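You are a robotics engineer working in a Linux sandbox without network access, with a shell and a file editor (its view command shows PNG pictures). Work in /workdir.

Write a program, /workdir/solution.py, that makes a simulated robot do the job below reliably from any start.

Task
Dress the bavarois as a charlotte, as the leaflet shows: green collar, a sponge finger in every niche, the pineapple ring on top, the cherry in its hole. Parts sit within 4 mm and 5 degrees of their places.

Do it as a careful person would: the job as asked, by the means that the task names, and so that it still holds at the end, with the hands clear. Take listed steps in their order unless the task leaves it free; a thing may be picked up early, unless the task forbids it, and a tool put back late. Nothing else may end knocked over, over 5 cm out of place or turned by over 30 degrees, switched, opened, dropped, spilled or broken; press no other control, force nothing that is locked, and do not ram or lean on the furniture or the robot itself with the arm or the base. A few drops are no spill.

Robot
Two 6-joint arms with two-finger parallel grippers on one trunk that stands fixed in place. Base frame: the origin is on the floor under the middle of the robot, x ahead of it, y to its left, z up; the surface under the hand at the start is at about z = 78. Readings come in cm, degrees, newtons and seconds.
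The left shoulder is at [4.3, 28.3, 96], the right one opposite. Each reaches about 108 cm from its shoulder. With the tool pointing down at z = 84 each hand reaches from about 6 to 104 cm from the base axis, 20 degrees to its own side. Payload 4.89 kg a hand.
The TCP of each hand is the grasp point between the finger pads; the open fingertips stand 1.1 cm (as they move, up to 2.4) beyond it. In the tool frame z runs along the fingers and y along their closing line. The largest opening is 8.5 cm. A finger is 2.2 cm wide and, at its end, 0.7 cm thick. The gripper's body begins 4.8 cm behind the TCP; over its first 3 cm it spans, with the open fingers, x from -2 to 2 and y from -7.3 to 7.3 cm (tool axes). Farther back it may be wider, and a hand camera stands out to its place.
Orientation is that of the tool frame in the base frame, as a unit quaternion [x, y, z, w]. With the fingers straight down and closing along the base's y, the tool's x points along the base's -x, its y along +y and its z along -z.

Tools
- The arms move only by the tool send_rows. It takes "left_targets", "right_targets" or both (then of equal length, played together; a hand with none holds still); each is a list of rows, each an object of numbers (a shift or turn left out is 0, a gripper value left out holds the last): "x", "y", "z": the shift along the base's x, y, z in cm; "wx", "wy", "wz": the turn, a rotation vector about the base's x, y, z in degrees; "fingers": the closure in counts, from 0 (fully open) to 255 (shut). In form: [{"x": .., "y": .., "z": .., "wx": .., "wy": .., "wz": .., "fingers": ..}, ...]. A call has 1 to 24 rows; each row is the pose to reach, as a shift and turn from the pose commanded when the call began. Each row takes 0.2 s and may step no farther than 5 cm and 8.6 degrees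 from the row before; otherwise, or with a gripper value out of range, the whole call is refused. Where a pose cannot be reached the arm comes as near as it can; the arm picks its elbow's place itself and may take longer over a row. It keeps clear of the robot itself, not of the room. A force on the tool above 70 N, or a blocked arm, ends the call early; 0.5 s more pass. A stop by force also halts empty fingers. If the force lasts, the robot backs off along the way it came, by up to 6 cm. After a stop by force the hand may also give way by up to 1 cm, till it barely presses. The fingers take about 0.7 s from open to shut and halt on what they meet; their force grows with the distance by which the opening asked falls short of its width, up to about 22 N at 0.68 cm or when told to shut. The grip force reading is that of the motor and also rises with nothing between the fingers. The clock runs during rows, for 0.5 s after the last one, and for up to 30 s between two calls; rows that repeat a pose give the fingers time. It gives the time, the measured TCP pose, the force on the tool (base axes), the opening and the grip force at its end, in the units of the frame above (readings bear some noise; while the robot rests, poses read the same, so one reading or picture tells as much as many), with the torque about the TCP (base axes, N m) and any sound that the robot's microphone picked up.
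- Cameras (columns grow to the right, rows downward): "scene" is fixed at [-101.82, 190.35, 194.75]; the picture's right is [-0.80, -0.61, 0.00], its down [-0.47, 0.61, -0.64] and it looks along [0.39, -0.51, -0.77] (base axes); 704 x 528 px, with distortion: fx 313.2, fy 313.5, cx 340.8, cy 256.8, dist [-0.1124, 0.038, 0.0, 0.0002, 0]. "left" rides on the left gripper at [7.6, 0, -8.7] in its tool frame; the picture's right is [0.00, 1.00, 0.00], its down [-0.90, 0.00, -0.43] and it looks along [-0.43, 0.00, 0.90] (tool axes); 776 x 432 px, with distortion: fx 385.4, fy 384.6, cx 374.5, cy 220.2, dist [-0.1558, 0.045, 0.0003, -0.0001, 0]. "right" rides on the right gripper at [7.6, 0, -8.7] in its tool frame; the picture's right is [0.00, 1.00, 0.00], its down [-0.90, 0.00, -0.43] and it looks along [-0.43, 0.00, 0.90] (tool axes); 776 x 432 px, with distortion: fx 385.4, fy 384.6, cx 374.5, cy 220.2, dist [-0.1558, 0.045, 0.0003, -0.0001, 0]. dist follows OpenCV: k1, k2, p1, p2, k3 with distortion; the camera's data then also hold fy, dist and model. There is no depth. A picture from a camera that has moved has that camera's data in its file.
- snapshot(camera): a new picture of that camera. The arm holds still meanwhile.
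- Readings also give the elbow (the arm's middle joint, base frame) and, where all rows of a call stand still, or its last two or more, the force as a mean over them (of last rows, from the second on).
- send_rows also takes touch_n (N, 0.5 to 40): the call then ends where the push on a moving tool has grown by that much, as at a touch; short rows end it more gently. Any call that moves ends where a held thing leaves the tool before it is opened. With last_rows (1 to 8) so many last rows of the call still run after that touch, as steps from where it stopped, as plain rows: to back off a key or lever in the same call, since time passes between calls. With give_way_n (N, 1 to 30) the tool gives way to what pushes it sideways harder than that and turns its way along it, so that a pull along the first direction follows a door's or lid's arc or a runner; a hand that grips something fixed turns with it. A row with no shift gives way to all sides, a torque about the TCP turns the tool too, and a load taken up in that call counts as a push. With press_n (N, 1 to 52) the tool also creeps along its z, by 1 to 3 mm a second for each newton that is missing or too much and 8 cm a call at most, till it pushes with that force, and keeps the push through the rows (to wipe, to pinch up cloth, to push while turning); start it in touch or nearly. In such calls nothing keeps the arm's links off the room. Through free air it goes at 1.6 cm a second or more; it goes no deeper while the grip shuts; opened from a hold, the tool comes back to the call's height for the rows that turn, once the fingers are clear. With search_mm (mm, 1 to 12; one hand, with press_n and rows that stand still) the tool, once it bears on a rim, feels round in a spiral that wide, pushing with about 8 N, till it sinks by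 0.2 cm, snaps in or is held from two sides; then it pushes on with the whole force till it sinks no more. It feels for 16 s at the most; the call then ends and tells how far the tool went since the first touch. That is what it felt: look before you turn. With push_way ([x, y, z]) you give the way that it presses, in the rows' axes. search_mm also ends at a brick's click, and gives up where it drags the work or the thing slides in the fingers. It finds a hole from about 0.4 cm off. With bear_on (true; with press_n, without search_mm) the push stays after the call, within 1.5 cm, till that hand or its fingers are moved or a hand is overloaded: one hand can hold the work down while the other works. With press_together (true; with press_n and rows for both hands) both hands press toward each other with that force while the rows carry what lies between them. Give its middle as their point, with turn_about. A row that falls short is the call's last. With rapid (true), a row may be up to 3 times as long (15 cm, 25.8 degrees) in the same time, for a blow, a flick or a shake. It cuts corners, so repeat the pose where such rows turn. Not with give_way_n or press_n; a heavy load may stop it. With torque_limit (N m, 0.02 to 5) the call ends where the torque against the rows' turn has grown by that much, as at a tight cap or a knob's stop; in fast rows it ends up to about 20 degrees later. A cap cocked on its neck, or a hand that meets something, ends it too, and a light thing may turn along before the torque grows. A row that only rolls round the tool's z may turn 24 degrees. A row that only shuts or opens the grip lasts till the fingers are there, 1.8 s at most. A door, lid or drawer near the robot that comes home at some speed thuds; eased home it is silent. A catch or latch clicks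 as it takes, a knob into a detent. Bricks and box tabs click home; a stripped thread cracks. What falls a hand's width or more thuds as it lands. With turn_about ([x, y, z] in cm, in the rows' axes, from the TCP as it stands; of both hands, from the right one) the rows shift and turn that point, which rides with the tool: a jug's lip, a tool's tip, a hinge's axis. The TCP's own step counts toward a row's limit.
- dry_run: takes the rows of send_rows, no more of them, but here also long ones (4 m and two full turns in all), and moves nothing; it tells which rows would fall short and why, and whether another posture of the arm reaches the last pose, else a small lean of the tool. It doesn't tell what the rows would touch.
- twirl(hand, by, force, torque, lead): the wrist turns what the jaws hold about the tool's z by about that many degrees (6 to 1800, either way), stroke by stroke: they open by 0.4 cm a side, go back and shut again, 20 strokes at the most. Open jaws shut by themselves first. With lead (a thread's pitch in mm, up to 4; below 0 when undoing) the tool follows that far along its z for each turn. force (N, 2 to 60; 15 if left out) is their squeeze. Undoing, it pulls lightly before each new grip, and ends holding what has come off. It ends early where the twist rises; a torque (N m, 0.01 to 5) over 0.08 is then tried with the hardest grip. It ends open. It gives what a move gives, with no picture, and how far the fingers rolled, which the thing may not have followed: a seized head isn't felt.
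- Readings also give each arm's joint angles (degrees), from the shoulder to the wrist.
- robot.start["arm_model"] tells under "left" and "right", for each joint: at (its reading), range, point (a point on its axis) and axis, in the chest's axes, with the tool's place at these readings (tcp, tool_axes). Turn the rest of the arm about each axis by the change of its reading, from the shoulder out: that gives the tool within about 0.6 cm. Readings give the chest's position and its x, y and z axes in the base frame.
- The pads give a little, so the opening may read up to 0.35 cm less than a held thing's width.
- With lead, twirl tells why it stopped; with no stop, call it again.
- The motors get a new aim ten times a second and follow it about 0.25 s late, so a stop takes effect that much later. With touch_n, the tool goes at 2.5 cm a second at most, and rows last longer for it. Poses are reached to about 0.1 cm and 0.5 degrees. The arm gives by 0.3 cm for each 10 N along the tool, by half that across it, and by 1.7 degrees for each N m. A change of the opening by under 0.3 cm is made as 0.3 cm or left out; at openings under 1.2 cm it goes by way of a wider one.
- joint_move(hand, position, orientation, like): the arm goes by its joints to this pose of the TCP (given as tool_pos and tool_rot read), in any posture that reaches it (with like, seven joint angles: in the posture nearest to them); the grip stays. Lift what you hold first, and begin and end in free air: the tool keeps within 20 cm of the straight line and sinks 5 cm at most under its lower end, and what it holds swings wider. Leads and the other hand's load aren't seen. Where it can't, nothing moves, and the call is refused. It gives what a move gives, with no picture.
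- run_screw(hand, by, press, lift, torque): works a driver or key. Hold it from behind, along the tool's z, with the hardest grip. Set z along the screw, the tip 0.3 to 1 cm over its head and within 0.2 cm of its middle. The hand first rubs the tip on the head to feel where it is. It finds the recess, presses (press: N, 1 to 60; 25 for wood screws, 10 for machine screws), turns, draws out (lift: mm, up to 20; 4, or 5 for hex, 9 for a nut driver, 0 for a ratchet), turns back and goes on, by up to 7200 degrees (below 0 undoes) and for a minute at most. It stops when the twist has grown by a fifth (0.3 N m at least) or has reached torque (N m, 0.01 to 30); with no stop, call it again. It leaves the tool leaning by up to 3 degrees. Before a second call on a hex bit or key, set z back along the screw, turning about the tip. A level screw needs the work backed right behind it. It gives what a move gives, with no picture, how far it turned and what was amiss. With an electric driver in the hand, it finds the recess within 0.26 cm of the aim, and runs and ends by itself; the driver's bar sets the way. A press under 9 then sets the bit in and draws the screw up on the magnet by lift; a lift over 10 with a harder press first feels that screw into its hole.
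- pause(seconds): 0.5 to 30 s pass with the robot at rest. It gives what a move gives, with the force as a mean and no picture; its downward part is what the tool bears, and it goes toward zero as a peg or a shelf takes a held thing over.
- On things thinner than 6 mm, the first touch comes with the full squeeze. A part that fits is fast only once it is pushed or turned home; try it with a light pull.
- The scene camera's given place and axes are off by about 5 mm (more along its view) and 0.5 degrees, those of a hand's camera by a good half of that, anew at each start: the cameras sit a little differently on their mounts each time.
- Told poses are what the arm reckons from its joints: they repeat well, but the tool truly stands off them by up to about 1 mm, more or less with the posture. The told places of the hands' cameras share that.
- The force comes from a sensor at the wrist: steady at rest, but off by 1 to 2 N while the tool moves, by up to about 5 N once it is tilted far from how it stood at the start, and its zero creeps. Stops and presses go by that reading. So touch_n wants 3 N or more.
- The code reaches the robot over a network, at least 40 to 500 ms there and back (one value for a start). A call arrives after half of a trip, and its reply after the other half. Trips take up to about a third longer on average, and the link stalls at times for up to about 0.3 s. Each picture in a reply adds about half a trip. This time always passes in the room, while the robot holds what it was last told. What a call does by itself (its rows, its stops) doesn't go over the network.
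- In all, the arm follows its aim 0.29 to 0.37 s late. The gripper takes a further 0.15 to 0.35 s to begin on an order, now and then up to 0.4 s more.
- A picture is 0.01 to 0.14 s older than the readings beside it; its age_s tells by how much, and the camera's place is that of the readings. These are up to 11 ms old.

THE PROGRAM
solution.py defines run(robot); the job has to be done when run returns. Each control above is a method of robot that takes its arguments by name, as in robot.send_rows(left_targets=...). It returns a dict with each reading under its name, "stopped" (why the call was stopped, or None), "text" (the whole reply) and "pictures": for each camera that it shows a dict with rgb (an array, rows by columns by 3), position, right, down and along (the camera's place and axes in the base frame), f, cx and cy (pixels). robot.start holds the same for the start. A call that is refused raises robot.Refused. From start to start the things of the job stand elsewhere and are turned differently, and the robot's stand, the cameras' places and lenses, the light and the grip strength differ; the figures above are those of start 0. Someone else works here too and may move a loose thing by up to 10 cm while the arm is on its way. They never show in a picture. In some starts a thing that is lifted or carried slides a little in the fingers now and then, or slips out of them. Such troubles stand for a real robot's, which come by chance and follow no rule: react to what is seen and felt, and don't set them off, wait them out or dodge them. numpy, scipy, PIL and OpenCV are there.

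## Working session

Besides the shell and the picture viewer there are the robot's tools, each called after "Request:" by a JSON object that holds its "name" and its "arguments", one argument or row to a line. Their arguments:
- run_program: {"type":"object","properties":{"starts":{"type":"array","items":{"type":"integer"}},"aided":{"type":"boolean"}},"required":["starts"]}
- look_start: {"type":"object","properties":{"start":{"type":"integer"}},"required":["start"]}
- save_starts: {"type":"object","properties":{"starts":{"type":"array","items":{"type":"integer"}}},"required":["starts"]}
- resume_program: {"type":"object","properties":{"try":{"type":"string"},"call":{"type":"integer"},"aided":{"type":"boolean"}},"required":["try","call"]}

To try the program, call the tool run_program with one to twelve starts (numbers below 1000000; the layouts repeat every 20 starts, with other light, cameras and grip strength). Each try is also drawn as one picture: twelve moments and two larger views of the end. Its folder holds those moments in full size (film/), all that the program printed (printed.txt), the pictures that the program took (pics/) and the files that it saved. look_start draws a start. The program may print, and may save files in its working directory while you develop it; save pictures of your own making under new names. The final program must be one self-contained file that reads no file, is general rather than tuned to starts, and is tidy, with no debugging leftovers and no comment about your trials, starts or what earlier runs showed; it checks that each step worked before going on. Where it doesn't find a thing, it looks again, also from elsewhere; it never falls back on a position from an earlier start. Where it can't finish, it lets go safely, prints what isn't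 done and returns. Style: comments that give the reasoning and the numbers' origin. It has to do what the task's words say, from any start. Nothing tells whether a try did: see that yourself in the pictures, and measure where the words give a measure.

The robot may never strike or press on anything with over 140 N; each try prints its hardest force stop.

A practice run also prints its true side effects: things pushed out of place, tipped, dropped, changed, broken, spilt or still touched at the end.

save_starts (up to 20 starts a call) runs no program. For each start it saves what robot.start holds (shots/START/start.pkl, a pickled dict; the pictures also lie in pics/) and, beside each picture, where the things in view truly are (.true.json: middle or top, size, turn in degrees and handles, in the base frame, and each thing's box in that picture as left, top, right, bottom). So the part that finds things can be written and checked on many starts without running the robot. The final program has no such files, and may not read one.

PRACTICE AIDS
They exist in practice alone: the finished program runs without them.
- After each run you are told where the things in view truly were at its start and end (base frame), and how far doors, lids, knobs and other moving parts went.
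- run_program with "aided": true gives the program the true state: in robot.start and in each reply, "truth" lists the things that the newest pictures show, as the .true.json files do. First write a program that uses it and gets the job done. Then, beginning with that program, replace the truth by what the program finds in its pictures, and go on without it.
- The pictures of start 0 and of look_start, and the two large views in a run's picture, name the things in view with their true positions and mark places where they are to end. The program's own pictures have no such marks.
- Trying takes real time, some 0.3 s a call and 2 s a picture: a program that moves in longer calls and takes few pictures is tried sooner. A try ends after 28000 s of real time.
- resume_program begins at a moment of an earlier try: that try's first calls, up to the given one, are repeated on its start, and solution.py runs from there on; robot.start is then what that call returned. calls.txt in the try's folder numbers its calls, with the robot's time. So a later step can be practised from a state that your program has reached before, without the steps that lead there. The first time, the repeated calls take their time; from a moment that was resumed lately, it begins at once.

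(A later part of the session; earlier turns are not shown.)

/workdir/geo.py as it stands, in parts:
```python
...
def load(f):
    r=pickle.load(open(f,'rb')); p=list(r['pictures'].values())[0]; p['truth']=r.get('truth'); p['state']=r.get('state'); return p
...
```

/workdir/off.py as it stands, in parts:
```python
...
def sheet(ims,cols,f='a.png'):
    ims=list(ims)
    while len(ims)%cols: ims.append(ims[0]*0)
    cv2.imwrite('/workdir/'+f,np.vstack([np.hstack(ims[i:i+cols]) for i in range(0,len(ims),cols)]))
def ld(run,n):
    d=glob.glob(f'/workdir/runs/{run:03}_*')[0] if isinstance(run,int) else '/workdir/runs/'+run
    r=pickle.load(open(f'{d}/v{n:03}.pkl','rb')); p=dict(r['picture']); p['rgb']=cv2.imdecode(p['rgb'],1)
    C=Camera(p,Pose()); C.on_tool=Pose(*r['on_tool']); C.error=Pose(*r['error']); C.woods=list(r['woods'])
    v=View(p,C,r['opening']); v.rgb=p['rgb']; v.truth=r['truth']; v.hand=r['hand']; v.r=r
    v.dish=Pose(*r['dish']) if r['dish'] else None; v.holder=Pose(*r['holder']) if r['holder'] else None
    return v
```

```bash
cd /workdir && cat src/p5_job.py
```

```text
# ----------------------------------------------------------------------------
# The job
# ----------------------------------------------------------------------------
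# size: radius and half height.  gape: the opening on the way down.  pinch: the range of
# openings in which the jaws meet it, and a force that holds it; None for a full squeeze.
# bite: how far the fingertips reach below its middle.  play: how far it may shift and
# turn in the jaws.  solid: what it hides of the dish.
Part = namedtuple("Part", "name pattern shape size gape pinch bite play solid")
COLLAR_PART = Part("collar", COLLAR_PATTERN, collar_shape(),
                   (COLLAR_OUT, COLLAR_H / 2), 1.4, None, 0.3, (0.1, 0.1, 0.4, 2, 2, 2), None)
RING_PART = Part("pineapple ring", RING_PATTERN,
                 tube_shape(RING_IN, RING_OUT, RING_H, "yellow", "lit yellow"),
                 (RING_OUT, RING_H / 2), 8.5, (7.27, 6.9, 1.5), 0.3, (0.2, 0.2, 0.2, 3, 3, 3), RING)
CHERRY_PART = Part("cherry", CHERRY_PATTERN, convex_shape(BALL, "red"),
                   (1.1, 1.0), 3.6, (2.13, 1.8, 0.8), 0.55, (0.1, 0.1, 0.2, 0.01, 0.01, 0.01), BALL)
SPONGE_PART = Part("sponge finger", None, convex_shape(SPONGE, "sponge"),
                   (1.3, SPONGE_H / 2), 2.4, (1.13, 0.97, 1.5), 1.9 - SPONGE_H / 2,
                   (0.15, 0.15, 0.1, 0.5, 0.5, 0.1), SPONGE)
LOOSE = (COLLAR_PART, RING_PART, CHERRY_PART)

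TALLEST = POCKET_Z + SPONGE_H      # sponge fingers, in the dish or the holder
LEAFLET_SLOPE = 0.36               # its face leans back by 9.6 cm over its 26.5 cm
LEAFLET_H = 26.5
PARKING = {"left": (38, 40, 105), "right": (38, -44, 105)}
# Poses from which the cameras cover the table between them, the fingertips above the
# leaflet.  The left hand stays near the robot, as a fridge stands at the table's left end.
SURVEY = [("left", (46, 14, 114), 8), ("right", (42, -10, 112), 0), ("right", (64, -10, 112), 0),
          ("right", (64, -45, 112), 0), ("right", (42, -45, 112), 0)]
SHIFTING = (1, 1, 0.01, 0.01, 0.01, 0.01)
# A pocket leaves a sponge finger 0.1 cm each way.  Where its foot catches on the edge, it is
# tried by these steps aside: first along its width, which the camera judges least well.
SIDESTEPS = [(0, 0), (0.15, 0), (-0.15, 0), (0, 0.15), (0, -0.15), (0.3, 0), (-0.3, 0),
             (0.2, 0.15), (-0.2, 0.15), (0.2, -0.15), (-0.2, -0.15)]


def gap(first, second):
    """The level distance between two poses."""
    return float(np.linalg.norm((first.p - second.p)[:2]))


def note(*words):
    pass


class Charlotte:
    def __init__(self, robot):
        self.left, self.right = Hand(robot, "left"), Hand(robot, "right")
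        self.dish = self.holder = None
        self.places = {}           # where the loose parts were last seen, by name
        self.seated = set()        # the loose parts that are in their places, by name
        self.filled = set()        # the niches with a sponge finger
        self.stock = set()         # the holder's slots with one
        self.holder_seen_by = None

    # ---- where things are, and are to be ----

    @property
    def table(self):
        return TABLE_Z if self.dish is None else self.dish.p[2]

    def seat(self, part):
        return self.dish.raised(part.size[1] + (LEDGE_Z if part is COLLAR_PART else CREAM_Z))

    def niche(self, k):
        """The pose of a sponge finger in a niche: its width lies along the bavarois,
        and its y points inward."""
        return (self.dish @ Pose(R=turn(360 / NICHES * k * Z))
                @ Pose((NICHE_R, 0, POCKET_Z + SPONGE_H / 2), turn(90 * Z)))

    def slot(self, k):
        return self.holder @ Pose((*SLOTS[k], SLOT_Z + SPONGE_H / 2))

    def dressing(self, but=None):
        """The solids that stand in the dish so far."""
        ring = [self.seat(RING_PART)(RING)] if RING_PART.name in self.seated else []
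        return ring + [self.niche(k)(SPONGE) for k in self.filled if k != but]

    def clearance(self, tool, opening, part=None, behind=-np.inf):
        """How far the hand stays from all known things but the part it is after.
        The leaflet stands behind the dish, and behind any part that lies farther back."""
        points = tool(gripper_points(opening))
        posts = [(self.dish.p, PLATE_R, PLATE_Z), (self.dish.p, WALL_R, WALL_Z),
                 (self.dish.p, CREAM_R, CREAM_Z)]
        posts += [(self.niche(k).p, SPONGE_W / 2, TALLEST) for k in self.filled]
        posts += [(self.holder((x, 0, 0)), 6.0, TALLEST) for x in (-7, -3.5, 0, 3.5, 7)]
        for each in LOOSE:
            pose = self.seat(each) if each.name in self.seated else self.places.get(each.name)
            if each is not part and pose is not None:
                posts.append((pose.p, each.size[0], pose.p[2] - self.table + each.size[1] + 0.5))
        height = points[:, 2] - self.table
        gaps = [np.maximum(np.linalg.norm((points - middle)[:, :2], axis=1) - radius, height - top)
                for middle, radius, top in posts]
        foot = max(self.dish.p[0] + PLATE_R, behind)
        gaps.append(np.maximum(foot + LEAFLET_SLOPE * height - points[:, 0], height - LEAFLET_H))
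        return float(np.min(gaps))

    # ---- moving and looking ----

    def safe_height(self, hand):
        """The TCP's height at which the fingertips (2.5 cm lower) pass over all things with
        1 cm to spare; a sponge finger hangs 7 cm lower still."""
        return self.table + TALLEST + (3.5 if hand.source is None else 10.5)

    def park(self, hand):
        hand.travel(Pose(PARKING[hand.side], pointing_down()), self.safe_height(hand))

    def go(self, hand, goal, opening=None):
        """Takes an empty hand to a pose, with the other one out of its way."""
        self.park(self.left if hand is self.right else self.right)
        if hand.overreach(goal) > 0.5 or not hand.travel(goal, self.safe_height(hand), opening):
            raise Setback(f"the {hand.side} hand did not get to {np.round(goal.p)}")

    def viewpoint(self, hand, target, distance, yaw, pitch):
        """The tool's pose that aims the camera at a point, drawn in to where the arm reaches."""
        eye = Pose(R=pointing_down(yaw, pitch)) @ hand.camera.on_tool
        tool = Pose(target - distance * eye.axis - eye.p, pointing_down(yaw, pitch))
        while max(hand.overreach(tool), hand.overreach(tool.raised(4))) > 0:
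            tool = tool.moved(0.5 * unit((hand.shoulder - tool.p) * (1, 1, 0)))
        return tool

    def look(self, hand, target, distance, yaw=0, pitch=0, behind=-np.inf):
        """A picture of a point; from farther off where the hand would have no room."""
        tool = self.viewpoint(hand, target, distance, yaw, pitch)
        while self.clearance(tool, 8.5, behind=behind) < 1.5:
            distance += 1.5
            tool = self.viewpoint(hand, target, distance, yaw, pitch)
        self.go(hand, tool, 8.5)
        return hand.picture()

    def survey(self, attempt):
        """Pictures of the whole table; each attempt takes them from other places."""
        shift, yaw = [((0, 0, 0), 0), ((-3, -9, 2), 25), ((2, 6, 0), -25)][attempt % 3]
        views = []
        for side, place, pitch in SURVEY:
            hand = getattr(self, side)
            self.go(hand, Pose(np.add(place, shift), pointing_down(yaw, pitch)), 8.5)
            views.append(hand.picture())
        return views

    # ---- dish and holder ----

    def best_standing(self, views, pattern, shape, yaws):
        """The match of a pattern in these views that the shape's outline bears out best."""
        matches = sorted(((score, pose, view) for view in views
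                          for score, pose in spot(view, pattern, self.table)[:3]),
                         key=lambda match: -match[0])[:6]
        fits = [fit(shape(pose), pose.moved(0, yaw * Z), [view], STANDING, 1.2)
                for _, pose, view in matches for yaw in yaws]
        fits = [each for each in fits if each.support > 0.6 and each.count > 40]
        return max(fits, key=lambda each: each.support * each.count ** 0.25).pose if fits else None

    def find_dish(self, views):
        """Takes the dish's pose from these views, and keeps the niches' numbering."""
        def shape(pose):
            return dish_shape([solid + pose.p - self.dish.p for solid in self.dressing()])

        pose = self.best_standing(views, DISH_PATTERN, shape, (0, 12, 24))
        if pose is not None:
            before = -90 if self.dish is None else self.dish.yaw
            self.dish = Pose(pose.p, turn((before + wrap(pose.yaw - before, 360 / NICHES)) * Z))
        return pose is not None

    def find_holder(self, views):
        def shape(pose):
            return holder_shape([(pose @ Pose((*xy, SLOT_Z + SPONGE_H / 2)))(SPONGE) for xy in SLOTS])

        pose = self.best_standing(views, HOLDER_PATTERN, shape, (0,))
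        if pose is not None:
            self.holder = Pose(pose.p, turn((wrap(pose.yaw + 90, 180) - 90) * Z))
        return pose is not None

    def get_bearings(self):
        """Finds everything roughly."""
        for attempt in range(3):
            views = self.survey(attempt)
            if self.find_dish(views) and self.find_holder(views):
                for part in LOOSE:
                    self.places.update({part.name: pose for pose in self.leads(part, views)[:1]})
                note("bearings")
                return
        raise Setback("the dish or the holder is not to be seen")

    def calibrate(self, hand):
        """Finds the camera's error on its mount: seen from all round, the dish has to stay put.
        The dish's pose then is the one that this arm's own readings give it."""
        target = self.dish.raised(3).p
        views = [self.look(hand, target, *way) for way in (
            (24, -90, 0), (27, -45, -15), (21, 0, 15), (27, 45, -15), (24, 90, 0), (22, 0, -5))]
        hand.camera.error = Pose()
        self.find_dish(views[-1:])
        result = fit(dish_shape(), self.dish, views, (2, 2, 0.01, 0.01, 0.01, 10), 1.0, True)
        note("calibrate", hand, result)
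        if result.support < 0.7:
            raise Setback("the pictures of the dish do not agree")
        self.dish = result.pose

    def track_dish(self, views, solids=()):
        """Measures the dish again, as it slides at a light push; tells whether it was there."""
        result = fit(dish_shape(self.dressing() + list(solids)), self.dish, views,
                     (0.5, 0.5, 0.001, 0.001, 0.001, 0.7))
        note("track", views, result)
        if result.support < 0.5 or result.count < 25:
            return False
        self.dish = result.pose
        return True

    def view_dish(self, hand, yaws):
        """Pictures of the dish from some sides, and its pose from them."""
        for attempt in range(4):
            views = [self.look(hand, self.dish.raised(5).p, 22, yaw, -5) for yaw in yaws]
            if self.track_dish(views):
                return views
            if not self.find_dish(views[-1:]):
                self.find_dish(self.survey(attempt))
        raise Setback("the dish is not to be found")

    def view_holder(self, hand):
        """Measures the holder with this hand's camera and sees which slots hold a finger."""
        for attempt in range(4):
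            # The fingers are seen best against the holder: from above, and from its right.
            views = [self.look(hand, self.holder.raised(3).p, 29, yaw, -15) for yaw in (0, 60)]
            if self.find_holder(views):
                sponges = [self.slot(k)(SPONGE) for k in range(len(SLOTS))]
                result = fit(holder_shape(sponges), self.holder, views, STANDING)
                note("holder", hand, result)
                if result.support > 0.6:
                    self.holder, self.holder_seen_by = result.pose, hand
                    self.stock = {k for k in range(len(SLOTS)) if self.in_slot(k, views) is not None}
                    return
            else:
                self.find_holder(self.survey(attempt))
        raise Setback("the holder is not to be found")

    def in_slot(self, k, views):
        """The pose of the finger that stands in a slot, or None."""
        others = [self.slot(j)(SPONGE) for j in (self.stock if len(views) == 1 else ()) if j != k]
        shape = convex_shape(SPONGE, "sponge", others, HOLDER_SIZE[2] - SLOT_Z - SPONGE_H / 2 + 0.4)
        result = fit(shape, self.slot(k), views, (0.05, 0.05, 0.02, 1, 1, 1), 0.4)
        note("slot", k, result)
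        return result.pose if result.support > 0.3 else None

    # ---- loose parts ----

    def leads(self, part, views, z=None):
        """Where a part may lie by these views, the likeliest place first."""
        if z is None:
            z = self.table + 0.5 + part.size[1]        # between bare table and the 1 cm board
        return [pose for _, pose in distinct([match for view in views
                                              for match in spot(view, part.pattern, z)])]

    def measure(self, part, guess):
        """The pose of a part that lies within 12 cm of a guess, or None."""
        distance = 15 + 1.2 * part.size[0]
        for _ in range(3):                         # it may be moved between the pictures
            first = self.look(self.right, guess.p, 27, 0, -10)
            near = [pose for pose in self.leads(part, [first], guess.p[2]) if gap(pose, guess) < 12]
            if not near:
                return None
            guess = fit(part.shape, near[0], [first], FREE, 1.0).pose
            views = [self.look(self.right, guess.p, distance, yaw) for yaw in (-40, 40)]
            result = fit(part.shape, guess, views, FREE, 1.0)
            note("measure", part, result)
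            if result.support > 0.5:
                # What seems to hang in the air behind the dish is a picture on the leaflet.
                real = (result.pose.p[2] < self.table + 3.2
                        or result.pose.p[0] < self.dish.p[0] + PLATE_R)
                return result.pose if real else None
        return None

    def locate(self, part):
        """Measures a part where it was last seen, else wherever the table shows it."""
        guesses = [self.places[part.name]] if part.name in self.places else []
        for attempt in range(4):
            for guess in guesses:
                self.places[part.name] = guess
                pose = self.measure(part, guess)
                if pose is not None:
                    self.places[part.name] = pose
                    return pose
                del self.places[part.name]
            if attempt < 3:
                guesses = self.leads(part, self.survey(attempt))[:3]
        raise Setback(f"the {part.name} is not to be found")

    # ---- taking and setting down ----

    def grasp(self, part, pose, yaw):
        """The tool's pose for taking a part: along its axis, the collar by its wall."""
        axes = swing(Z, Z if part is CHERRY_PART else pose.axis) @ pointing_down(yaw)
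        aside = (COLLAR_IN + COLLAR_OUT) / 2 if part is COLLAR_PART else 0
        width = part.pinch[0] if part.pinch else 0.3
        return Pose(pose.p, axes) @ Pose((0, -aside, part.bite - fingertip(width)))

    def roomiest(self, part, pose, yaws):
        """Of the grasps at these yaws, the first with 1.5 cm of room, else the roomiest."""
        def room(tool):
            return min(1.5, self.clearance(tool, part.gape, part, pose.p[0] + part.size[0]))
        return max((self.grasp(part, pose, yaw) for yaw in yaws), key=room)

    def take(self, hand, part, pose, tool, check):
        """Takes a part that was seen at a pose, and gives that pose in the tool frame.
        check(view) tells whether it is still there; it is asked before the jaws go down
        round the part, and again before they close."""
        self.go(hand, backed(tool, 4.5), part.gape)
        if not check(hand.picture()):
            raise Setback(f"the {part.name} is no longer where it was")
        if not hand.move(tool, 0.4, touch=4):
            raise Setback(f"the jaws met something on their way to the {part.name}")
        if part is not SPONGE_PART and not check(hand.picture()):
            raise Setback(f"the {part.name} is not between the jaws")
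        if part.pinch is None:
            hand.jaws(255)
        if not (hand.pinch(*part.pinch) if part.pinch else hand.opening > 0.1):
            raise Setback(f"the jaws did not get hold of the {part.name}")
        hand.source = tool
        note("took", hand, part)
        return tool.inverse() @ pose

    def take_loose(self, part, pose, yaws):
        def check(view):
            result = fit(part.shape, pose, [view], SHIFTING)
            note("check", part, result, gap(result.pose, pose))
            return result.support > 0.4 and gap(result.pose, pose) < 0.3
        return self.take(self.right, part, pose, self.roomiest(part, pose, yaws), check)

    def in_hand(self, hand, part, held, view):
        """Measures how a part now sits in the jaws, in which it may have sagged or slid down.
        A slide has to show clearly to be believed."""
        results = [(fit(part.shape, (view.tool @ held).raised(-slide), [view], part.play), slide)
                   for slide in (0, 0.4, 0.8, 1.2)]
        result = max(results, key=lambda each: each[0].support - 0.15 * each[1])[0]
        note("in hand", hand, part, result, held, view.tool.inverse() @ result.pose,
             [round(each[0].support, 2) for each in results])
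        if result.support < 0.35:
            raise Setback(f"the {part.name} is not in the jaws")
        return view.tool.inverse() @ result.pose

    def carry(self, hand, part, held, goal):
        """Carries a part to a pose of the tool.  A light grip may be taken for a loss,
        so a stop on the way is followed by a look."""
        for _ in range(3):
            if hand.travel(goal, self.safe_height(hand)):
                return
            self.in_hand(hand, part, held, hand.picture())
        raise Setback(f"the {part.name} could not be carried to its place")

    def placing(self, part, held, seat, yaw):
        """The tool's pose that has a held part upright at a seat."""
        axes = pointing_down(yaw)
        if part is not CHERRY_PART:
            axes = swing(axes @ held.axis, Z) @ axes
        return Pose(seat.p - axes @ held.p, axes)

    def sight_dish(self, hand, part, held, view):
        """Measures the dish past a held part; tells whether it has stayed where it was."""
        before = self.dish
        if self.track_dish([view], [] if part.solid is None else [(view.tool @ held)(part.solid)]):
            return gap(before, self.dish) < 0.5
        self.find_dish([view])
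        return False

    def bring(self, hand, part, held, placing, hover):
        """Brings a part over its seat, and gives its pose in the tool frame as seen there.
        placing(held) is the tool's pose at the seat, by the dish's present pose."""
        for _ in range(3):
            self.carry(hand, part, held, placing(held).raised(hover))
            view = hand.picture()
            held = self.in_hand(hand, part, held, view)
            if self.sight_dish(hand, part, held, view):
                return held
        raise Setback("the dish is not where it was")

    def approach(self, hand, tool):
        """Lines up at the present height, then comes down to a pose short of the seat."""
        if not (hand.move(Pose((*tool.p[:2], hand.aim.p[2]), tool.R), 1.0)
                and hand.move(tool, 1.0, touch=4)):
            raise Setback("something is in the way above the seat")

    def lower(self, hand, tool, clear, sidesteps=((0, 0),)):
        """Lowers what the hand holds by touch, from a height at which it is still clear."""
        for sidestep in sidesteps:
            goal = tool @ Pose((*sidestep, 0))
            hand.move(goal.raised(clear), 0.5)
            hand.move(goal, 0.2, touch=3)
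            note("lowered", hand, sidestep, hand.pose.p - goal.p)
            if hand.pose.p[2] < goal.p[2] + 0.7:
                return
        raise Setback("the part does not go down to its seat")

    def release(self, hand, opening, rise=6.0):
        hand.jaws(counts(opening))
        hand.source = None
        hand.move(hand.aim.raised(rise), 1.5)

    def let_go(self, hand):
        """Frees a hand after a setback: what it still holds goes back to where it came from."""
        hand.reading = hand.robot.pause(seconds=1.0)
        if hand.source is not None and hand.squeeze > 0.4 and hand.opening > 0.1:
            if hand.travel(hand.source.raised(3), self.safe_height(hand)):
                try:
                    self.lower(hand, hand.source, 3, SIDESTEPS)
                except Setback as setback:
                    print(f"Putting back: {setback}")
        if hand.source is not None:
            hand.jaws(counts(min(max(hand.opening + 0.7, 1.3), 8.5)))
            hand.source = None
        hand.move(Pose((*hand.aim.p[:2], max(hand.aim.p[2], self.safe_height(hand))), hand.aim.R), 1.5)

    # ---- the steps ----

    def inspect(self, part, shape, freedom):
        """Looks at a part on the dish; gives its pose as seen from its seat."""
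        self.seated.add(part.name)
        views = self.view_dish(self.right, (-45, 45))
        self.seated.remove(part.name)
        self.places[part.name] = self.seat(part)
        result = fit(shape, self.seat(part), views, freedom, 0.8)
        note("inspect", part, result, self.seat(part).inverse() @ result.pose)
        if result.support < 0.4:
            raise Setback(f"the {part.name} is not at its place")
        return self.seat(part).inverse() @ result.pose

    def set_collar(self):
        part, hand = COLLAR_PART, self.right

        def yaw():      # the inner jaw has room only in front of one of the bavarois' flats
            return wrap(self.dish.yaw + 90, 360 / NICHES)

        def placing(held):
            return self.placing(part, held, self.seat(part), yaw())

        held = self.take_loose(part, self.locate(part), [yaw() + 36 * k for k in (0, -1, 1, -2, 2)])
        tool = placing(self.bring(hand, part, held, placing, 7))
        self.approach(hand, tool.raised(1.5))
        self.lower(hand, tool.raised(-0.3), 1.5, SIDESTEPS)
        self.release(hand, 1.25)
        error = self.inspect(part, collar_shape(self.dish), (1, 1, 0.5, 3, 3, 3))
        # Caught on the wall, it would stand 0.6 cm higher at one side.
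        if gap(error, Pose()) > 0.25 or error(circle(COLLAR_OUT, 0, 36))[:, 2].max() > 0.25:
            raise Setback("the collar is not on its ledge")
        self.seated.add(part.name)

    def set_ring(self):
        part, hand = RING_PART, self.right

        def placing(held):
            return self.placing(part, held, self.seat(part), 0)

        held = self.take_loose(part, self.locate(part), (0, -20, 20, -45, 45, -70, 70, 90))
        tool = placing(self.bring(hand, part, held, placing, 4))
        self.approach(hand, tool.raised(1.2))
        self.lower(hand, tool, 1.2)
        self.release(hand, 8.3)
        if gap(self.inspect(part, part.shape, SHIFTING), Pose()) > 0.25:
            raise Setback("the ring is not in the middle")
        self.seated.add(part.name)

    def take_sponge(self, hand, yaw):
        """Takes a finger from the holder, with the wrist turned about as it will be at this yaw."""
        if self.holder_seen_by is not hand:
            self.view_holder(hand)
        if not self.stock:
            raise Setback("the holder is empty")
        # The right hand reaches only the nearer slots, so the left begins with the others.
        slot = (min if hand is self.right else max)(
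            self.stock, key=lambda k: self.right.overreach(self.slot(k)))
        pose = self.slot(slot)
        tool = self.grasp(SPONGE_PART, pose, pose.yaw if yaw < 0 else pose.yaw + 180)

        def check(view):
            sponges = [self.slot(k)(SPONGE) for k in self.stock]
            result = fit(holder_shape(sponges), self.holder, [view], (0.2, 0.2, 0.01, 0.01, 0.01, 0.5))
            note("holder check", result, gap(result.pose, self.holder))
            return (result.support > 0.5 and gap(result.pose, self.holder) < 0.25
                    and self.in_slot(slot, [view]) is not None)

        held = self.take(hand, SPONGE_PART, pose, tool, check)
        self.stock.remove(slot)
        hand.move(tool.raised(3), 1.0)
        return held

    def set_sponge(self, k):
        part, yaw = SPONGE_PART, wrap(self.niche(k).yaw, 180)
        hover = self.grasp(part, self.niche(k), yaw).raised(10)
        hand = self.left if self.left.overreach(hover) < 0 else self.right

        def placing(held, outward=0.0):
            seat = self.niche(k) @ Pose((0, -outward, 0))
            return self.placing(part, held, seat, yaw + wrap(seat.yaw - yaw, 180))

        try:
            held = self.take_sponge(hand, yaw)
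        finally:
            self.holder_seen_by = None             # after a setback it is looked at afresh
        clear = LEDGE_Z - POCKET_Z + 0.5
        for _ in range(3):
            held = self.bring(hand, part, held, placing, 9.8)
            # Midway between bavarois and collar, the foot comes down to just above its pocket.
            # From there the camera's small errors tell least, as foot and pocket share them.
            self.approach(hand, placing(held, 0.15).raised(clear))
            if self.sight_dish(hand, part, held, hand.picture()):
                break
        else:
            raise Setback("the dish is not where it was")
        self.lower(hand, placing(held), clear, SIDESTEPS)
        self.release(hand, 1.7, 9.0)
        self.filled.add(k)
        view = hand.picture()
        self.track_dish([view])
        if self.in_niche(k, [view]) is None:
            self.filled.remove(k)
            raise Setback("the sponge finger does not stand in its niche")
        self.holder_seen_by = hand

    def in_niche(self, k, views):
        shape = convex_shape(SPONGE, "sponge", self.dressing(k), 0)
        result = fit(shape, self.niche(k), views, (0.1, 0.1, 0.1, 2, 2, 1), 0.5)
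        note("niche", k, result, self.niche(k).inverse() @ result.pose)
        return result.pose if result.support > 0.25 else None

    def set_cherry(self):
        part, hand = CHERRY_PART, self.right

        def placing(held):
            return self.placing(part, held, self.seat(part), 0)

        pose = self.locate(part)
        note("cherry", pose)
        held = self.take_loose(part, pose, (0, -20, 20, -45, 45, -70, 70, 90))
        tool = placing(self.bring(hand, part, held, placing, 6))
        floor = self.seat(RING_PART).p[2] + RING_H / 2 + fingertip(2.1) + 0.1
        tool = Pose((*tool.p[:2], floor), tool.R)
        self.approach(hand, tool.raised(1.5))
        self.lower(hand, tool, 1.5)
        self.release(hand, 2.6)
        error = self.inspect(part, part.shape, (0.5, 0.5, 0.5, 0.01, 0.01, 0.01))
        if gap(error, Pose()) > 0.4 or error.p[2] > 0.3:
            raise Setback("the cherry is not in its hole")
        self.seated.add(part.name)

    def attempt(self, name, step, *arguments, tries=5):
        """Does a step, again after a setback; tells whether it got done."""
        for _ in range(tries):
            try:
                step(*arguments)
                return True
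            except Setback as setback:
                print(f"{name}: {setback}")
                note("setback", name, setback)
                for hand in (self.left, self.right):
                    self.let_go(hand)
        print(f"Not done: {name}.")
        return False

    def dress(self):
        if not (self.attempt("finding the kit", self.get_bearings, tries=1)
                and all(self.attempt(f"calibrating the {hand.side} camera", self.calibrate, hand)
                        for hand in (self.left, self.right))):
            return
        self.attempt("collar", self.set_collar)
        self.attempt("pineapple ring", self.set_ring)
        for k in range(NICHES):
            self.attempt(f"sponge finger {k + 1}", self.set_sponge, k, tries=3)
        self.attempt("cherry", self.set_cherry)
        for hand in (self.left, self.right):
            self.park(hand)


def run(robot):
    Charlotte(robot).dress()
```

```bash
cd /workdir && cat off.py t13.py t14.py t16.py hook1.py hook2.py sub.py t10.py; ls runs; ls start0 start0/pics shots | head -60
```

```text
import pickle,glob,os,sys,time
exec(''.join(open(f).read() for f in sorted(glob.glob('/workdir/src/p[123]_*.py'))))
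np.set_printoptions(precision=2,suppress=True,linewidth=200)
def cams(start):
    st=pickle.load(open(f'/workdir/shots/{start%20}/start.pkl','rb'))
    return {h:Camera(st['pictures'][h],Pose(st[h+'_tool_pos'],Rotation.from_quat(st[h+'_tool_rot']).as_matrix())) for h in('left','right')}
def lv(run,name,C):
    r=pickle.load(open(f'/workdir/runs/{run}/snap_{name}.pkl','rb')); h,p=list(r['pictures'].items())[0]
    v=View(p,C[h],r['state'][h+'_width']); v.rgb=p['rgb']; v.truth=r.get('truth'); v.hand=h; return v
def tp(v,name,near=None,foot=False):
    c=[t for t in v.truth if t['name']==name]
    if not c: return None
    if near is not None: c.sort(key=lambda t:np.linalg.norm(np.array(t['centre'])-near))
    t=c[0]; p=np.array(t['centre'],float)
    if foot: p[2]=78
    P=Pose(p,turn(t['yaw']*Z)); P.t=t['tilt']; return P
def draw(v,shape,pose,r=170,sc=2.5,at=None,extra=()):
    u0=v.project(pose.p if at is None else at); M=np.array([[sc,0,-sc*(u0[0]-r)],[0,sc,-sc*(u0[1]-r)]])
    im=(255*(v.rgb[:,:,::-1]/255.)**0.75).astype(np.uint8).copy()
    cs,_=cv2.findContours(v.blind,cv2.RETR_LIST,cv2.CHAIN_APPROX_NONE); cv2.drawContours(im,cs,-1,(255,0,255),1)
    im=cv2.warpAffine(im,M,(int(2*r*sc),int(2*r*sc)),flags=cv2.INTER_CUBIC)
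    for shape,pose in [(shape,pose),*extra]:
        t=trace(v,shape,pose,0.25)
        for u,o,f in zip(v.project(t.points),t.offsets,t.found):
            cv2.circle(im,tuple(np.round((u-u0+r)*sc).astype(int)),1,(255,0,0) if f and abs(o)<2*GRAIN else (0,0,255),-1)
    return im
def sheet(ims,cols,f='a.png'):
    ims=list(ims)
    while len(ims)%cols: ims.append(ims[0]*0)
    cv2.imwrite('/workdir/'+f,np.vstack([np.hstack(ims[i:i+cols]) for i in range(0,len(ims),cols)]))
def ld(run,n):
    d=glob.glob(f'/workdir/runs/{run:03}_*')[0] if isinstance(run,int) else '/workdir/runs/'+run
    r=pickle.load(open(f'{d}/v{n:03}.pkl','rb')); p=dict(r['picture']); p['rgb']=cv2.imdecode(p['rgb'],1)
    C=Camera(p,Pose()); C.on_tool=Pose(*r['on_tool']); C.error=Pose(*r['error']); C.woods=list(r['woods'])
    v=View(p,C,r['opening']); v.rgb=p['rgb']; v.truth=r['truth']; v.hand=r['hand']; v.r=r
    v.dish=Pose(*r['dish']) if r['dish'] else None; v.holder=Pose(*r['holder']) if r['holder'] else None
    return v
exec(open('t10.py').read().split('if __name')[0])
import re
def cviews(run):
    return [ld(run,int(l.split()[-1])) for l in open(f'runs/{run}/log.txt') if 'cherryview' in l]
if __name__=='__main__':
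    ims=[]
    for run in ('012_start27','011_start34','012_start42'):
        for v in cviews(run):
            t=tp(v,'cocktail cherry'); ims.append(crop(v,t.p,37,4))
        print(t.t)
    sheet(ims,6)
exec(open('t13.py').read().split("if __name__=='__main__':\n    ims")[0])
def directions(count):
    k=np.arange(count)+0.5; z=1-2*k/count; a=k*np.pi*(3-5**0.5)
    return np.c_[np.sqrt(1-z*z)*np.cos(a),np.sqrt(1-z*z)*np.sin(a),z]
AX=directions(2500)
CRE=((0.5,-1.0),(0.4,1.0),(0.9,0.7))
def scores(view,p,CRE=CRE,fac=0.55,sat=1.0,coarse=2.0,AX=AX):
    maps=[m-cv2.GaussianBlur(m,(0,0),coarse) for m in (view.light,0.5*view.a)]
    u=unit(np.cross(AX,[0.6,0.8,0.01])); w=np.cross(AX,u)
    ring=circle(1,0,24); out=u[:,None]*ring[:,:1]+w[:,None]*ring[:,1:2]
    res=[]
    for r,z in CRE:
        rel=r*out+z*AX[:,None]; pts=p+rel
        px=view.project(pts); t=unit(np.roll(px,-1,1)-np.roll(px,1,1)); n=t[...,::-1]*(1,-1)
        vis=np.sum(unit(rel)*unit(view.eye.p-pts),-1)>fac
        length=np.linalg.norm(np.roll(px,-1,1)-np.roll(px,1,1),axis=-1)/2
        st=[np.sqrt(sum((view.sample(m,px+d)-view.sample(m,px-d))**2 for m in maps)) for d in (n,t)]
        noise=np.median(st[1][vis])*2*sat
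        res.append(np.sum((np.tanh(st[0]/noise)-np.tanh(st[1]/noise))*vis*length,1))
    return np.array(res)
def prep(run):
    vs=cviews(run); t=tp(vs[0],'cocktail cherry'); sh=convex_shape(BALL,'red')
    P=fit(sh,t,vs,FREE,0.6).pose
    return [(v,fit(sh,P,[v],(0.1,0.1,0.1,.01,.01,.01),0.3).pose.p) for v in vs],t.t,P.p-t.p
if __name__=='__main__':
  D={r:prep(r) for r in ('012_start27','011_start34','012_start42','010_start22')}
  for kw in (dict(),dict(fac=0.4),dict(fac=0.7),dict(sat=2),dict(coarse=4),dict(CRE=((0.5,-.95),(0.4,0.95),(0.88,0.65))),dict(CRE=((0.5,-1.05),(0.4,1.0),(0.88,0.75)))):
    print(kw)
    for r,(vs,tilt,e) in D.items():
        S=np.array([scores(v,p,**kw) for v,p in vs]); s=S.sum((0,1)); i=np.argmax(s); far=AX@AX[i]<np.cos(np.radians(25)); j=np.argmax(np.where(far,s,-1e9))
        print('  ',r,tilt,e,'est %.0f az %.0f'%(np.degrees(np.arccos(AX[i,2])),bearing(AX[i])),'score %.0f second %.0f at %.0f'%(s[i],s[j],np.degrees(np.arccos(AX[j,2]))),S[:,:,i].sum(0).round(),S[:,:,i].sum(1).round())
exec(open('t14.py').read().split("if __name__=='__main__':\n  D=")[0])
PROF=np.array(CHERRY_PROFILE)
N=72
def hp(h,k):
    F=np.fft.rfft(h,axis=-1); F[...,:k]=0; F[...,16:]=0
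    return np.fft.irfft(F,N,axis=-1)
def contour(view,p,cue='a'):
    ways=circle(1,0,N)@swing(Z,unit(view.eye.p-p)).T
    radii=np.arange(0.8,1.35,0.01)
    m={'a':view.a,'red':view.cue('red'),'g':-np.log(cv2.GaussianBlur(np.float32(view.rgb[...,1]),(0,0),0.8)+40),'lin':cv2.GaussianBlur(np.float32(view.rgb[...,0])*0.85-np.float32(view.rgb[...,1]),(0,0),0.8)}[cue]
    prof=view.sample(m,view.project(p+ways[:,None]*radii[:,None]))
    fall=cv2.GaussianBlur(prof[:,:-4]-prof[:,4:],(0,0),sigmaX=2,sigmaY=0.01)
    rho=radii[2+np.argmax(fall,1)]
    return ways,rho
def sil(view,p,AX,cue='a',k=3,PROF=PROF):
    ways,rho=contour(view,p,cue)
    h=np.max(rho*(ways@ways.T),1)
    c=AX@ways.T; model=np.max(np.sqrt(1-np.clip(c*c,0,1))[...,None]*PROF[:,0]+c[...,None]*PROF[:,1],-1)
    a,b=hp(h,k),hp(model,k)
    return (np.sum(a*a)-np.sum((a-b)**2,1))/N/0.01**2, a.std()
def rep(s,AX):
    i=np.argmax(s); far=AX@AX[i]<np.cos(np.radians(25)); j=np.argmax(np.where(far,s,-1e9)); far2=abs(AX@AX[i])<np.cos(np.radians(25)); k=np.argmax(np.where(far2,s,-1e9))
    t=lambda i:'%.0f/%.0f %.1f'%(np.degrees(np.arccos(AX[i,2])),bearing(AX[i]),s[i])
    return f'best {t(i)} | 2nd {t(j)} | other line {t(k)}'
if __name__=='__main__':
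  D={r:prep(r) for r in ('012_start27','011_start34','012_start42','010_start22')}
  for kw in (dict(),dict(cue='red'),dict(cue='g'),dict(cue='lin'),dict(k=2),dict(k=4),dict(k=4,cue='g')):
    print(kw)
    for r,(vs,tilt,e) in D.items():
        S=[sil(v,p,AX,**kw) for v,p in vs]; s=sum(x[0] for x in S)
        print('  ',r,tilt,rep(s,AX),'total %.0f'%sum((x[1]/0.01)**2 for x in S))

def HOOK(job, pose):
    for d,yaw,pitch in ((14,0,-20),(14,-100,15),(14,-50,15),(14,0,15),(14,50,15),(14,100,15)):
        job.places.pop('cherry',None)
        job.look(job.right,pose.p,d,yaw,pitch,pose.p[0]+1.1); _log('cherryview',_S['n'])
    job.places['cherry']=pose

def MAIN(job):
    job.get_bearings(); job.calibrate(job.right)
    job.set_collar()
    pose=job.locate(CHERRY_PART)
    for d,yaw,pitch in ((14,0,-20),(14,-100,15),(14,-50,15),(14,0,15),(14,50,15),(14,100,15)):
        job.places.pop('cherry',None)
        job.look(job.right,pose.p,d,yaw,pitch,pose.p[0]+1.1); _log('cherryview',_S['n'])
def sub(f,pairs):
    f='/workdir/src/'+f; s=open(f).read()
    for a,b in pairs:
        assert s.count(a)==1,(f,a,s.count(a))
        s=s.replace(a,b)
    open(f,'w').write(s)
def between(f,start,end,text):
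    f='/workdir/src/'+f; s=open(f).read(); assert s.count(start)==1,(start,s.count(start)); a=s.index(start); b=s.index(end,a+1)
    open(f,'w').write(s[:a]+text+s[b:])
exec(open('off.py').read())
def crop(v,p,r=40,sc=6):
    u0=v.project(p); M=np.array([[sc,0,-sc*(u0[0]-r)],[0,sc,-sc*(u0[1]-r)]])
    return cv2.warpAffine((255*(v.rgb[:,:,::-1]/255.)**0.7).astype(np.uint8),M,(2*r*sc,2*r*sc),flags=cv2.INTER_CUBIC)
if __name__=='__main__':
    ims=[]
    for n in (229,230,231,232,233,234,235,236):
        v=ld(10,n); t=tp(v,'cocktail cherry'); ims.append(crop(v,t.p,42,5)); print(n,v.eye.p-t.p)
    sheet(ims,4)
002_start0
003_start2
003_start9
004_start1
005_start1
005_start11
005_start12
005_start4
005_start6
005_start8
006_start11
007_start11
008_start11
008_start12
008_start21
009_start22
010_start22
011_start23
011_start34
012_start23
012_start27
012_start29
012_start35
012_start42
shots:
0
1
10
11
12
13
14
15
16
17
18
19
2
3
4
5
6
7
8
9

start0:
pics

start0/pics:
000_left.json
000_left.png
000_right.json
000_right.png
000_scene.json
000_scene.png
```

View /workdir/start0/pics/000_scene.png

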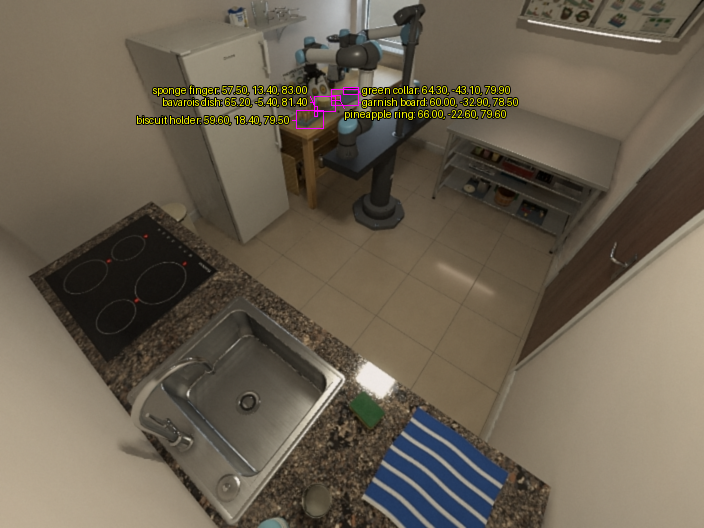

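```bash
cd /workdir && python t13.py && python - <<'E'
import json,glob
for s in range(20):
    out=None
    for f in glob.glob(f'shots/{s}/pics/*.true.json')+glob.glob(f'shots/{s}/*.true.json'):
        d=json.load(open(f)); d=d if isinstance(d,list) else d.get('things',d)
        for t in d:
            if t['name']=='cocktail cherry': out=t
    print(s,out and {k:out[k] for k in out if k in('centre','yaw','tilt','size')})
E
```

```text
0
104
180
0 {'centre': [49.1, -4.7, 79.0], 'size': [2.2, 2.2, 2.0], 'yaw': 137.0, 'tilt': 0}
1 {'centre': [46.2, 2.8, 79.0], 'size': [2.2, 2.2, 2.0], 'yaw': -44.0, 'tilt': 0}
2 {'centre': [57.4, -20.6, 79.0], 'size': [2.2, 2.2, 2.0], 'yaw': 6.0, 'tilt': 180}
3 {'centre': [58.0, -20.4, 79.0], 'size': [2.2, 2.2, 2.0], 'yaw': -102.0, 'tilt': 0}
4 {'centre': [46.5, -10.7, 79.0], 'size': [2.2, 2.2, 2.0], 'yaw': 55.0, 'tilt': 0}
5 {'centre': [53.2, -23.7, 80.0], 'size': [2.2, 2.2, 2.0], 'yaw': -45.0, 'tilt': 0}
6 {'centre': [42.8, 8.0, 79.0], 'size': [2.2, 2.2, 2.0], 'yaw': -83.0, 'tilt': 0}
7 {'centre': [70.3, -28.1, 79.0], 'size': [2.2, 2.2, 2.0], 'yaw': -9.0, 'tilt': 0}
8 {'centre': [49.8, -14.6, 79.0], 'size': [2.2, 2.2, 2.0], 'yaw': 148.0, 'tilt': 0}
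9 {'centre': [74.5, -19.4, 79.0], 'size': [2.2, 2.2, 2.0], 'yaw': -68.0, 'tilt': 104}
10 {'centre': [55.6, -11.1, 80.0], 'size': [2.2, 2.2, 2.0], 'yaw': -130.0, 'tilt': 0}
11 {'centre': [48.1, -17.2, 79.0], 'size': [2.2, 2.2, 2.0], 'yaw': 50.0, 'tilt': 0}
12 {'centre': [48.8, -8.1, 79.0], 'size': [2.2, 2.2, 2.0], 'yaw': -101.0, 'tilt': 0}
13 {'centre': [51.8, -7.1, 79.0], 'size': [2.2, 2.2, 2.0], 'yaw': -125.0, 'tilt': 0}
14 {'centre': [51.8, -36.0, 79.0], 'size': [2.2, 2.2, 2.0], 'yaw': 71.0, 'tilt': 104}
15 {'centre': [52.8, -45.9, 79.0], 'size': [2.2, 2.2, 2.0], 'yaw': -84.0, 'tilt': 0}
16 {'centre': [57.8, -27.6, 79.0], 'size': [2.2, 2.2, 2.0], 'yaw': -150.0, 'tilt': 0}
17 {'centre': [57.1, -30.4, 79.0], 'size': [2.2, 2.2, 2.0], 'yaw': -129.0, 'tilt': 0}
18 {'centre': [79.4, -26.5, 79.0], 'size': [2.2, 2.2, 2.0], 'yaw': -20.0, 'tilt': 0}
19 {'centre': [41.3, -31.5, 79.0], 'size': [2.2, 2.2, 2.0], 'yaw': 70.0, 'tilt': 0}
```

View /workdir/a.png

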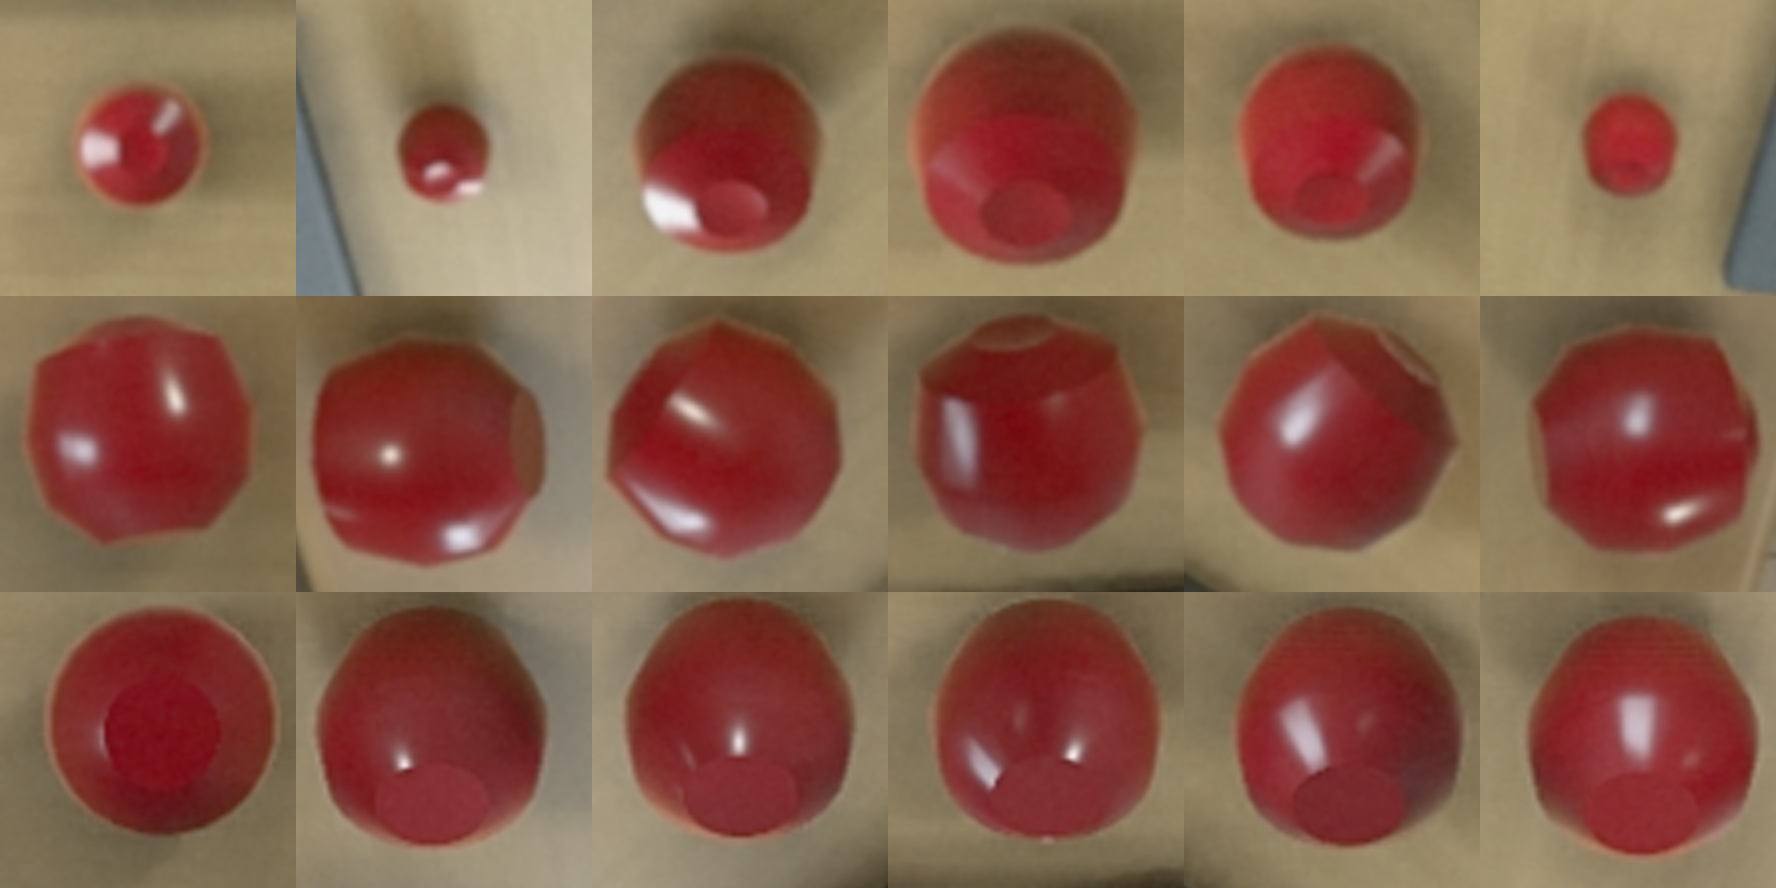

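```bash
cd /workdir && cat > t17.py <<'E'
exec(open('off.py').read())
ims=[]
for run in ('012_start27','011_start34','012_start29','012_start42'):
    for n in (4,5):
        v=ld(run,n); ims.append((255*(v.rgb[:,:,::-1]/255.)**0.8).astype(np.uint8))
sheet(ims,2)
import json
for s in range(20):
    o={}
    for f in glob.glob(f'shots/{s}/pics/*.true.json'):
        d=json.load(open(f)); d=d if isinstance(d,list) else d.get('things',d)
        for t in d: o[t['name']]=t
    print(s,*[(k[:7],o[k]['centre']) for k in o if k not in('sponge finger','cocktail cherry')])
E
python t17.py
```

```text
0 ('bavaroi', [65.2, -5.4, 81.4]) ('green c', [64.3, -43.1, 79.9]) ('pineapp', [66.0, -22.6, 79.6]) ('biscuit', [59.6, 18.4, 79.5]) ('garnish', [60.0, -32.9, 78.5])
1 ('bavaroi', [63.7, -2.9, 81.4]) ('green c', [56.5, -42.1, 80.1]) ('pineapp', [62.6, -21.7, 79.6]) ('biscuit', [59.4, 22.2, 79.5]) ('garnish', [58.2, -30.1, 78.5])
2 ('bavaroi', [71.0, -2.0, 81.4]) ('green c', [66.4, -40.1, 80.1]) ('pineapp', [79.6, -20.9, 79.2]) ('garnish', [68.9, -28.9, 78.5]) ('biscuit', [69.5, 22.5, 79.5])
3 ('bavaroi', [71.3, 0.2, 81.4]) ('green c', [74.1, -40.5, 80.0]) ('pineapp', [78.4, -21.9, 79.6]) ('biscuit', [69.5, 22.5, 79.5]) ('garnish', [70.6, -27.3, 78.5])
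4 ('bavaroi', [58.5, -6.5, 81.4]) ('green c', [47.6, -37.4, 80.1]) ('pineapp', [54.9, -24.0, 79.6]) ('biscuit', [54.5, 17.5, 79.5]) ('leaflet', [80.5, -6.5, 91.3])
5 ('bavaroi', [62.2, -6.3, 81.4]) ('green c', [59.6, -44.9, 80.1]) ('pineapp', [68.7, -26.7, 79.6]) ('garnish', [60.2, -35.3, 78.5]) ('leaflet', [85.5, -6.5, 91.3])
6 ('bavaroi', [56.9, 4.4, 81.4]) ('green c', [59.1, -32.4, 80.1]) ('pineapp', [60.8, -13.2, 79.6]) ('biscuit', [54.6, 27.2, 79.5]) ('kitchen', [70.4, 31.5, 79.9])
7 ('bavaroi', [64.5, -11.1, 81.4]) ('green c', [53.9, -47.0, 79.9]) ('pineapp', [51.8, -26.9, 79.6]) ('garnish', [59.0, -37.5, 78.5]) ('teaspoo', [84.2, -42.6, 83.4])
8 ('bavaroi', [63.3, -11.7, 81.4]) ('green c', [66.1, -45.5, 80.1]) ('pineapp', [67.9, -28.9, 79.6]) ('garnish', [61.5, -38.6, 78.5]) ('biscuit', [59.5, 12.5, 79.5])
9 ('bavaroi', [63.5, -1.5, 81.4]) ('green c', [62.0, -38.2, 80.1]) ('pineapp', [48.6, 4.6, 78.6]) ('garnish', [61.3, -29.5, 78.5]) ('biscuit', [59.3, 22.3, 79.5])
10 ('bavaroi', [68.0, 4.9, 81.4]) ('green c', [56.8, -32.8, 79.9]) ('pineapp', [73.9, -14.1, 79.3]) ('garnish', [63.3, -24.4, 78.5]) ('biscuit', [64.5, 27.5, 79.5])
11 ('bavaroi', [63.7, -16.2, 81.4]) ('green c', [64.2, -52.3, 80.1]) ('pineapp', [55.4, -33.5, 79.6]) ('biscuit', [59.4, 7.6, 79.5]) ('kitchen', [75.4, 11.5, 79.9])
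12 ('bavaroi', [62.2, -10.0, 81.4]) ('green c', [65.5, -54.2, 79.8]) ('pineapp', [67.3, -38.8, 79.6]) ('biscuit', [59.5, 12.5, 79.5]) ('kitchen', [75.4, 16.5, 79.9])
13 ('bavaroi', [66.1, -10.6, 81.4]) ('green c', [59.9, -45.1, 80.1]) ('pineapp', [72.3, -27.4, 79.3]) ('biscuit', [64.5, 12.5, 79.5]) ('kitchen', [80.4, 16.5, 79.9])
14 ('bavaroi', [65.9, -12.5, 81.4]) ('green c', [69.1, -43.5, 80.1]) ('pineapp', [66.3, -29.1, 79.6]) ('biscuit', [64.4, 13.9, 79.5]) ('kitchen', [80.4, 16.5, 79.9])
15 ('bavaroi', [69.3, -17.7, 81.4]) ('green c', [66.1, -58.5, 80.0]) ('pineapp', [74.0, -36.0, 79.6]) ('biscuit', [64.4, 6.8, 79.5]) ('garnish', [65.6, -44.0, 78.5])
16 ('bavaroi', [72.9, -0.3, 81.4]) ('green c', [62.2, -40.6, 79.8]) ('pineapp', [72.9, -18.0, 79.6]) ('garnish', [67.5, -27.7, 78.5]) ('biscuit', [69.5, 22.5, 79.5])
17 ('bavaroi', [71.0, -4.7, 81.4]) ('green c', [70.8, -43.0, 80.0]) ('pineapp', [80.1, -20.8, 79.3]) ('garnish', [69.5, -30.6, 78.5]) ('biscuit', [69.3, 18.7, 79.5])
18 ('bavaroi', [73.2, -1.8, 81.4]) ('green c', [69.3, -41.2, 80.1]) ('pineapp', [75.5, -18.7, 79.6]) ('garnish', [69.0, -27.5, 78.5]) ('biscuit', [69.3, 21.6, 79.5])
19 ('bavaroi', [59.6, -5.6, 81.4]) ('green c', [56.9, -40.8, 80.1]) ('pineapp', [44.0, -18.0, 79.3]) ('biscuit', [54.5, 17.5, 79.5]) ('kitchen', [70.4, 21.5, 79.9])
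```

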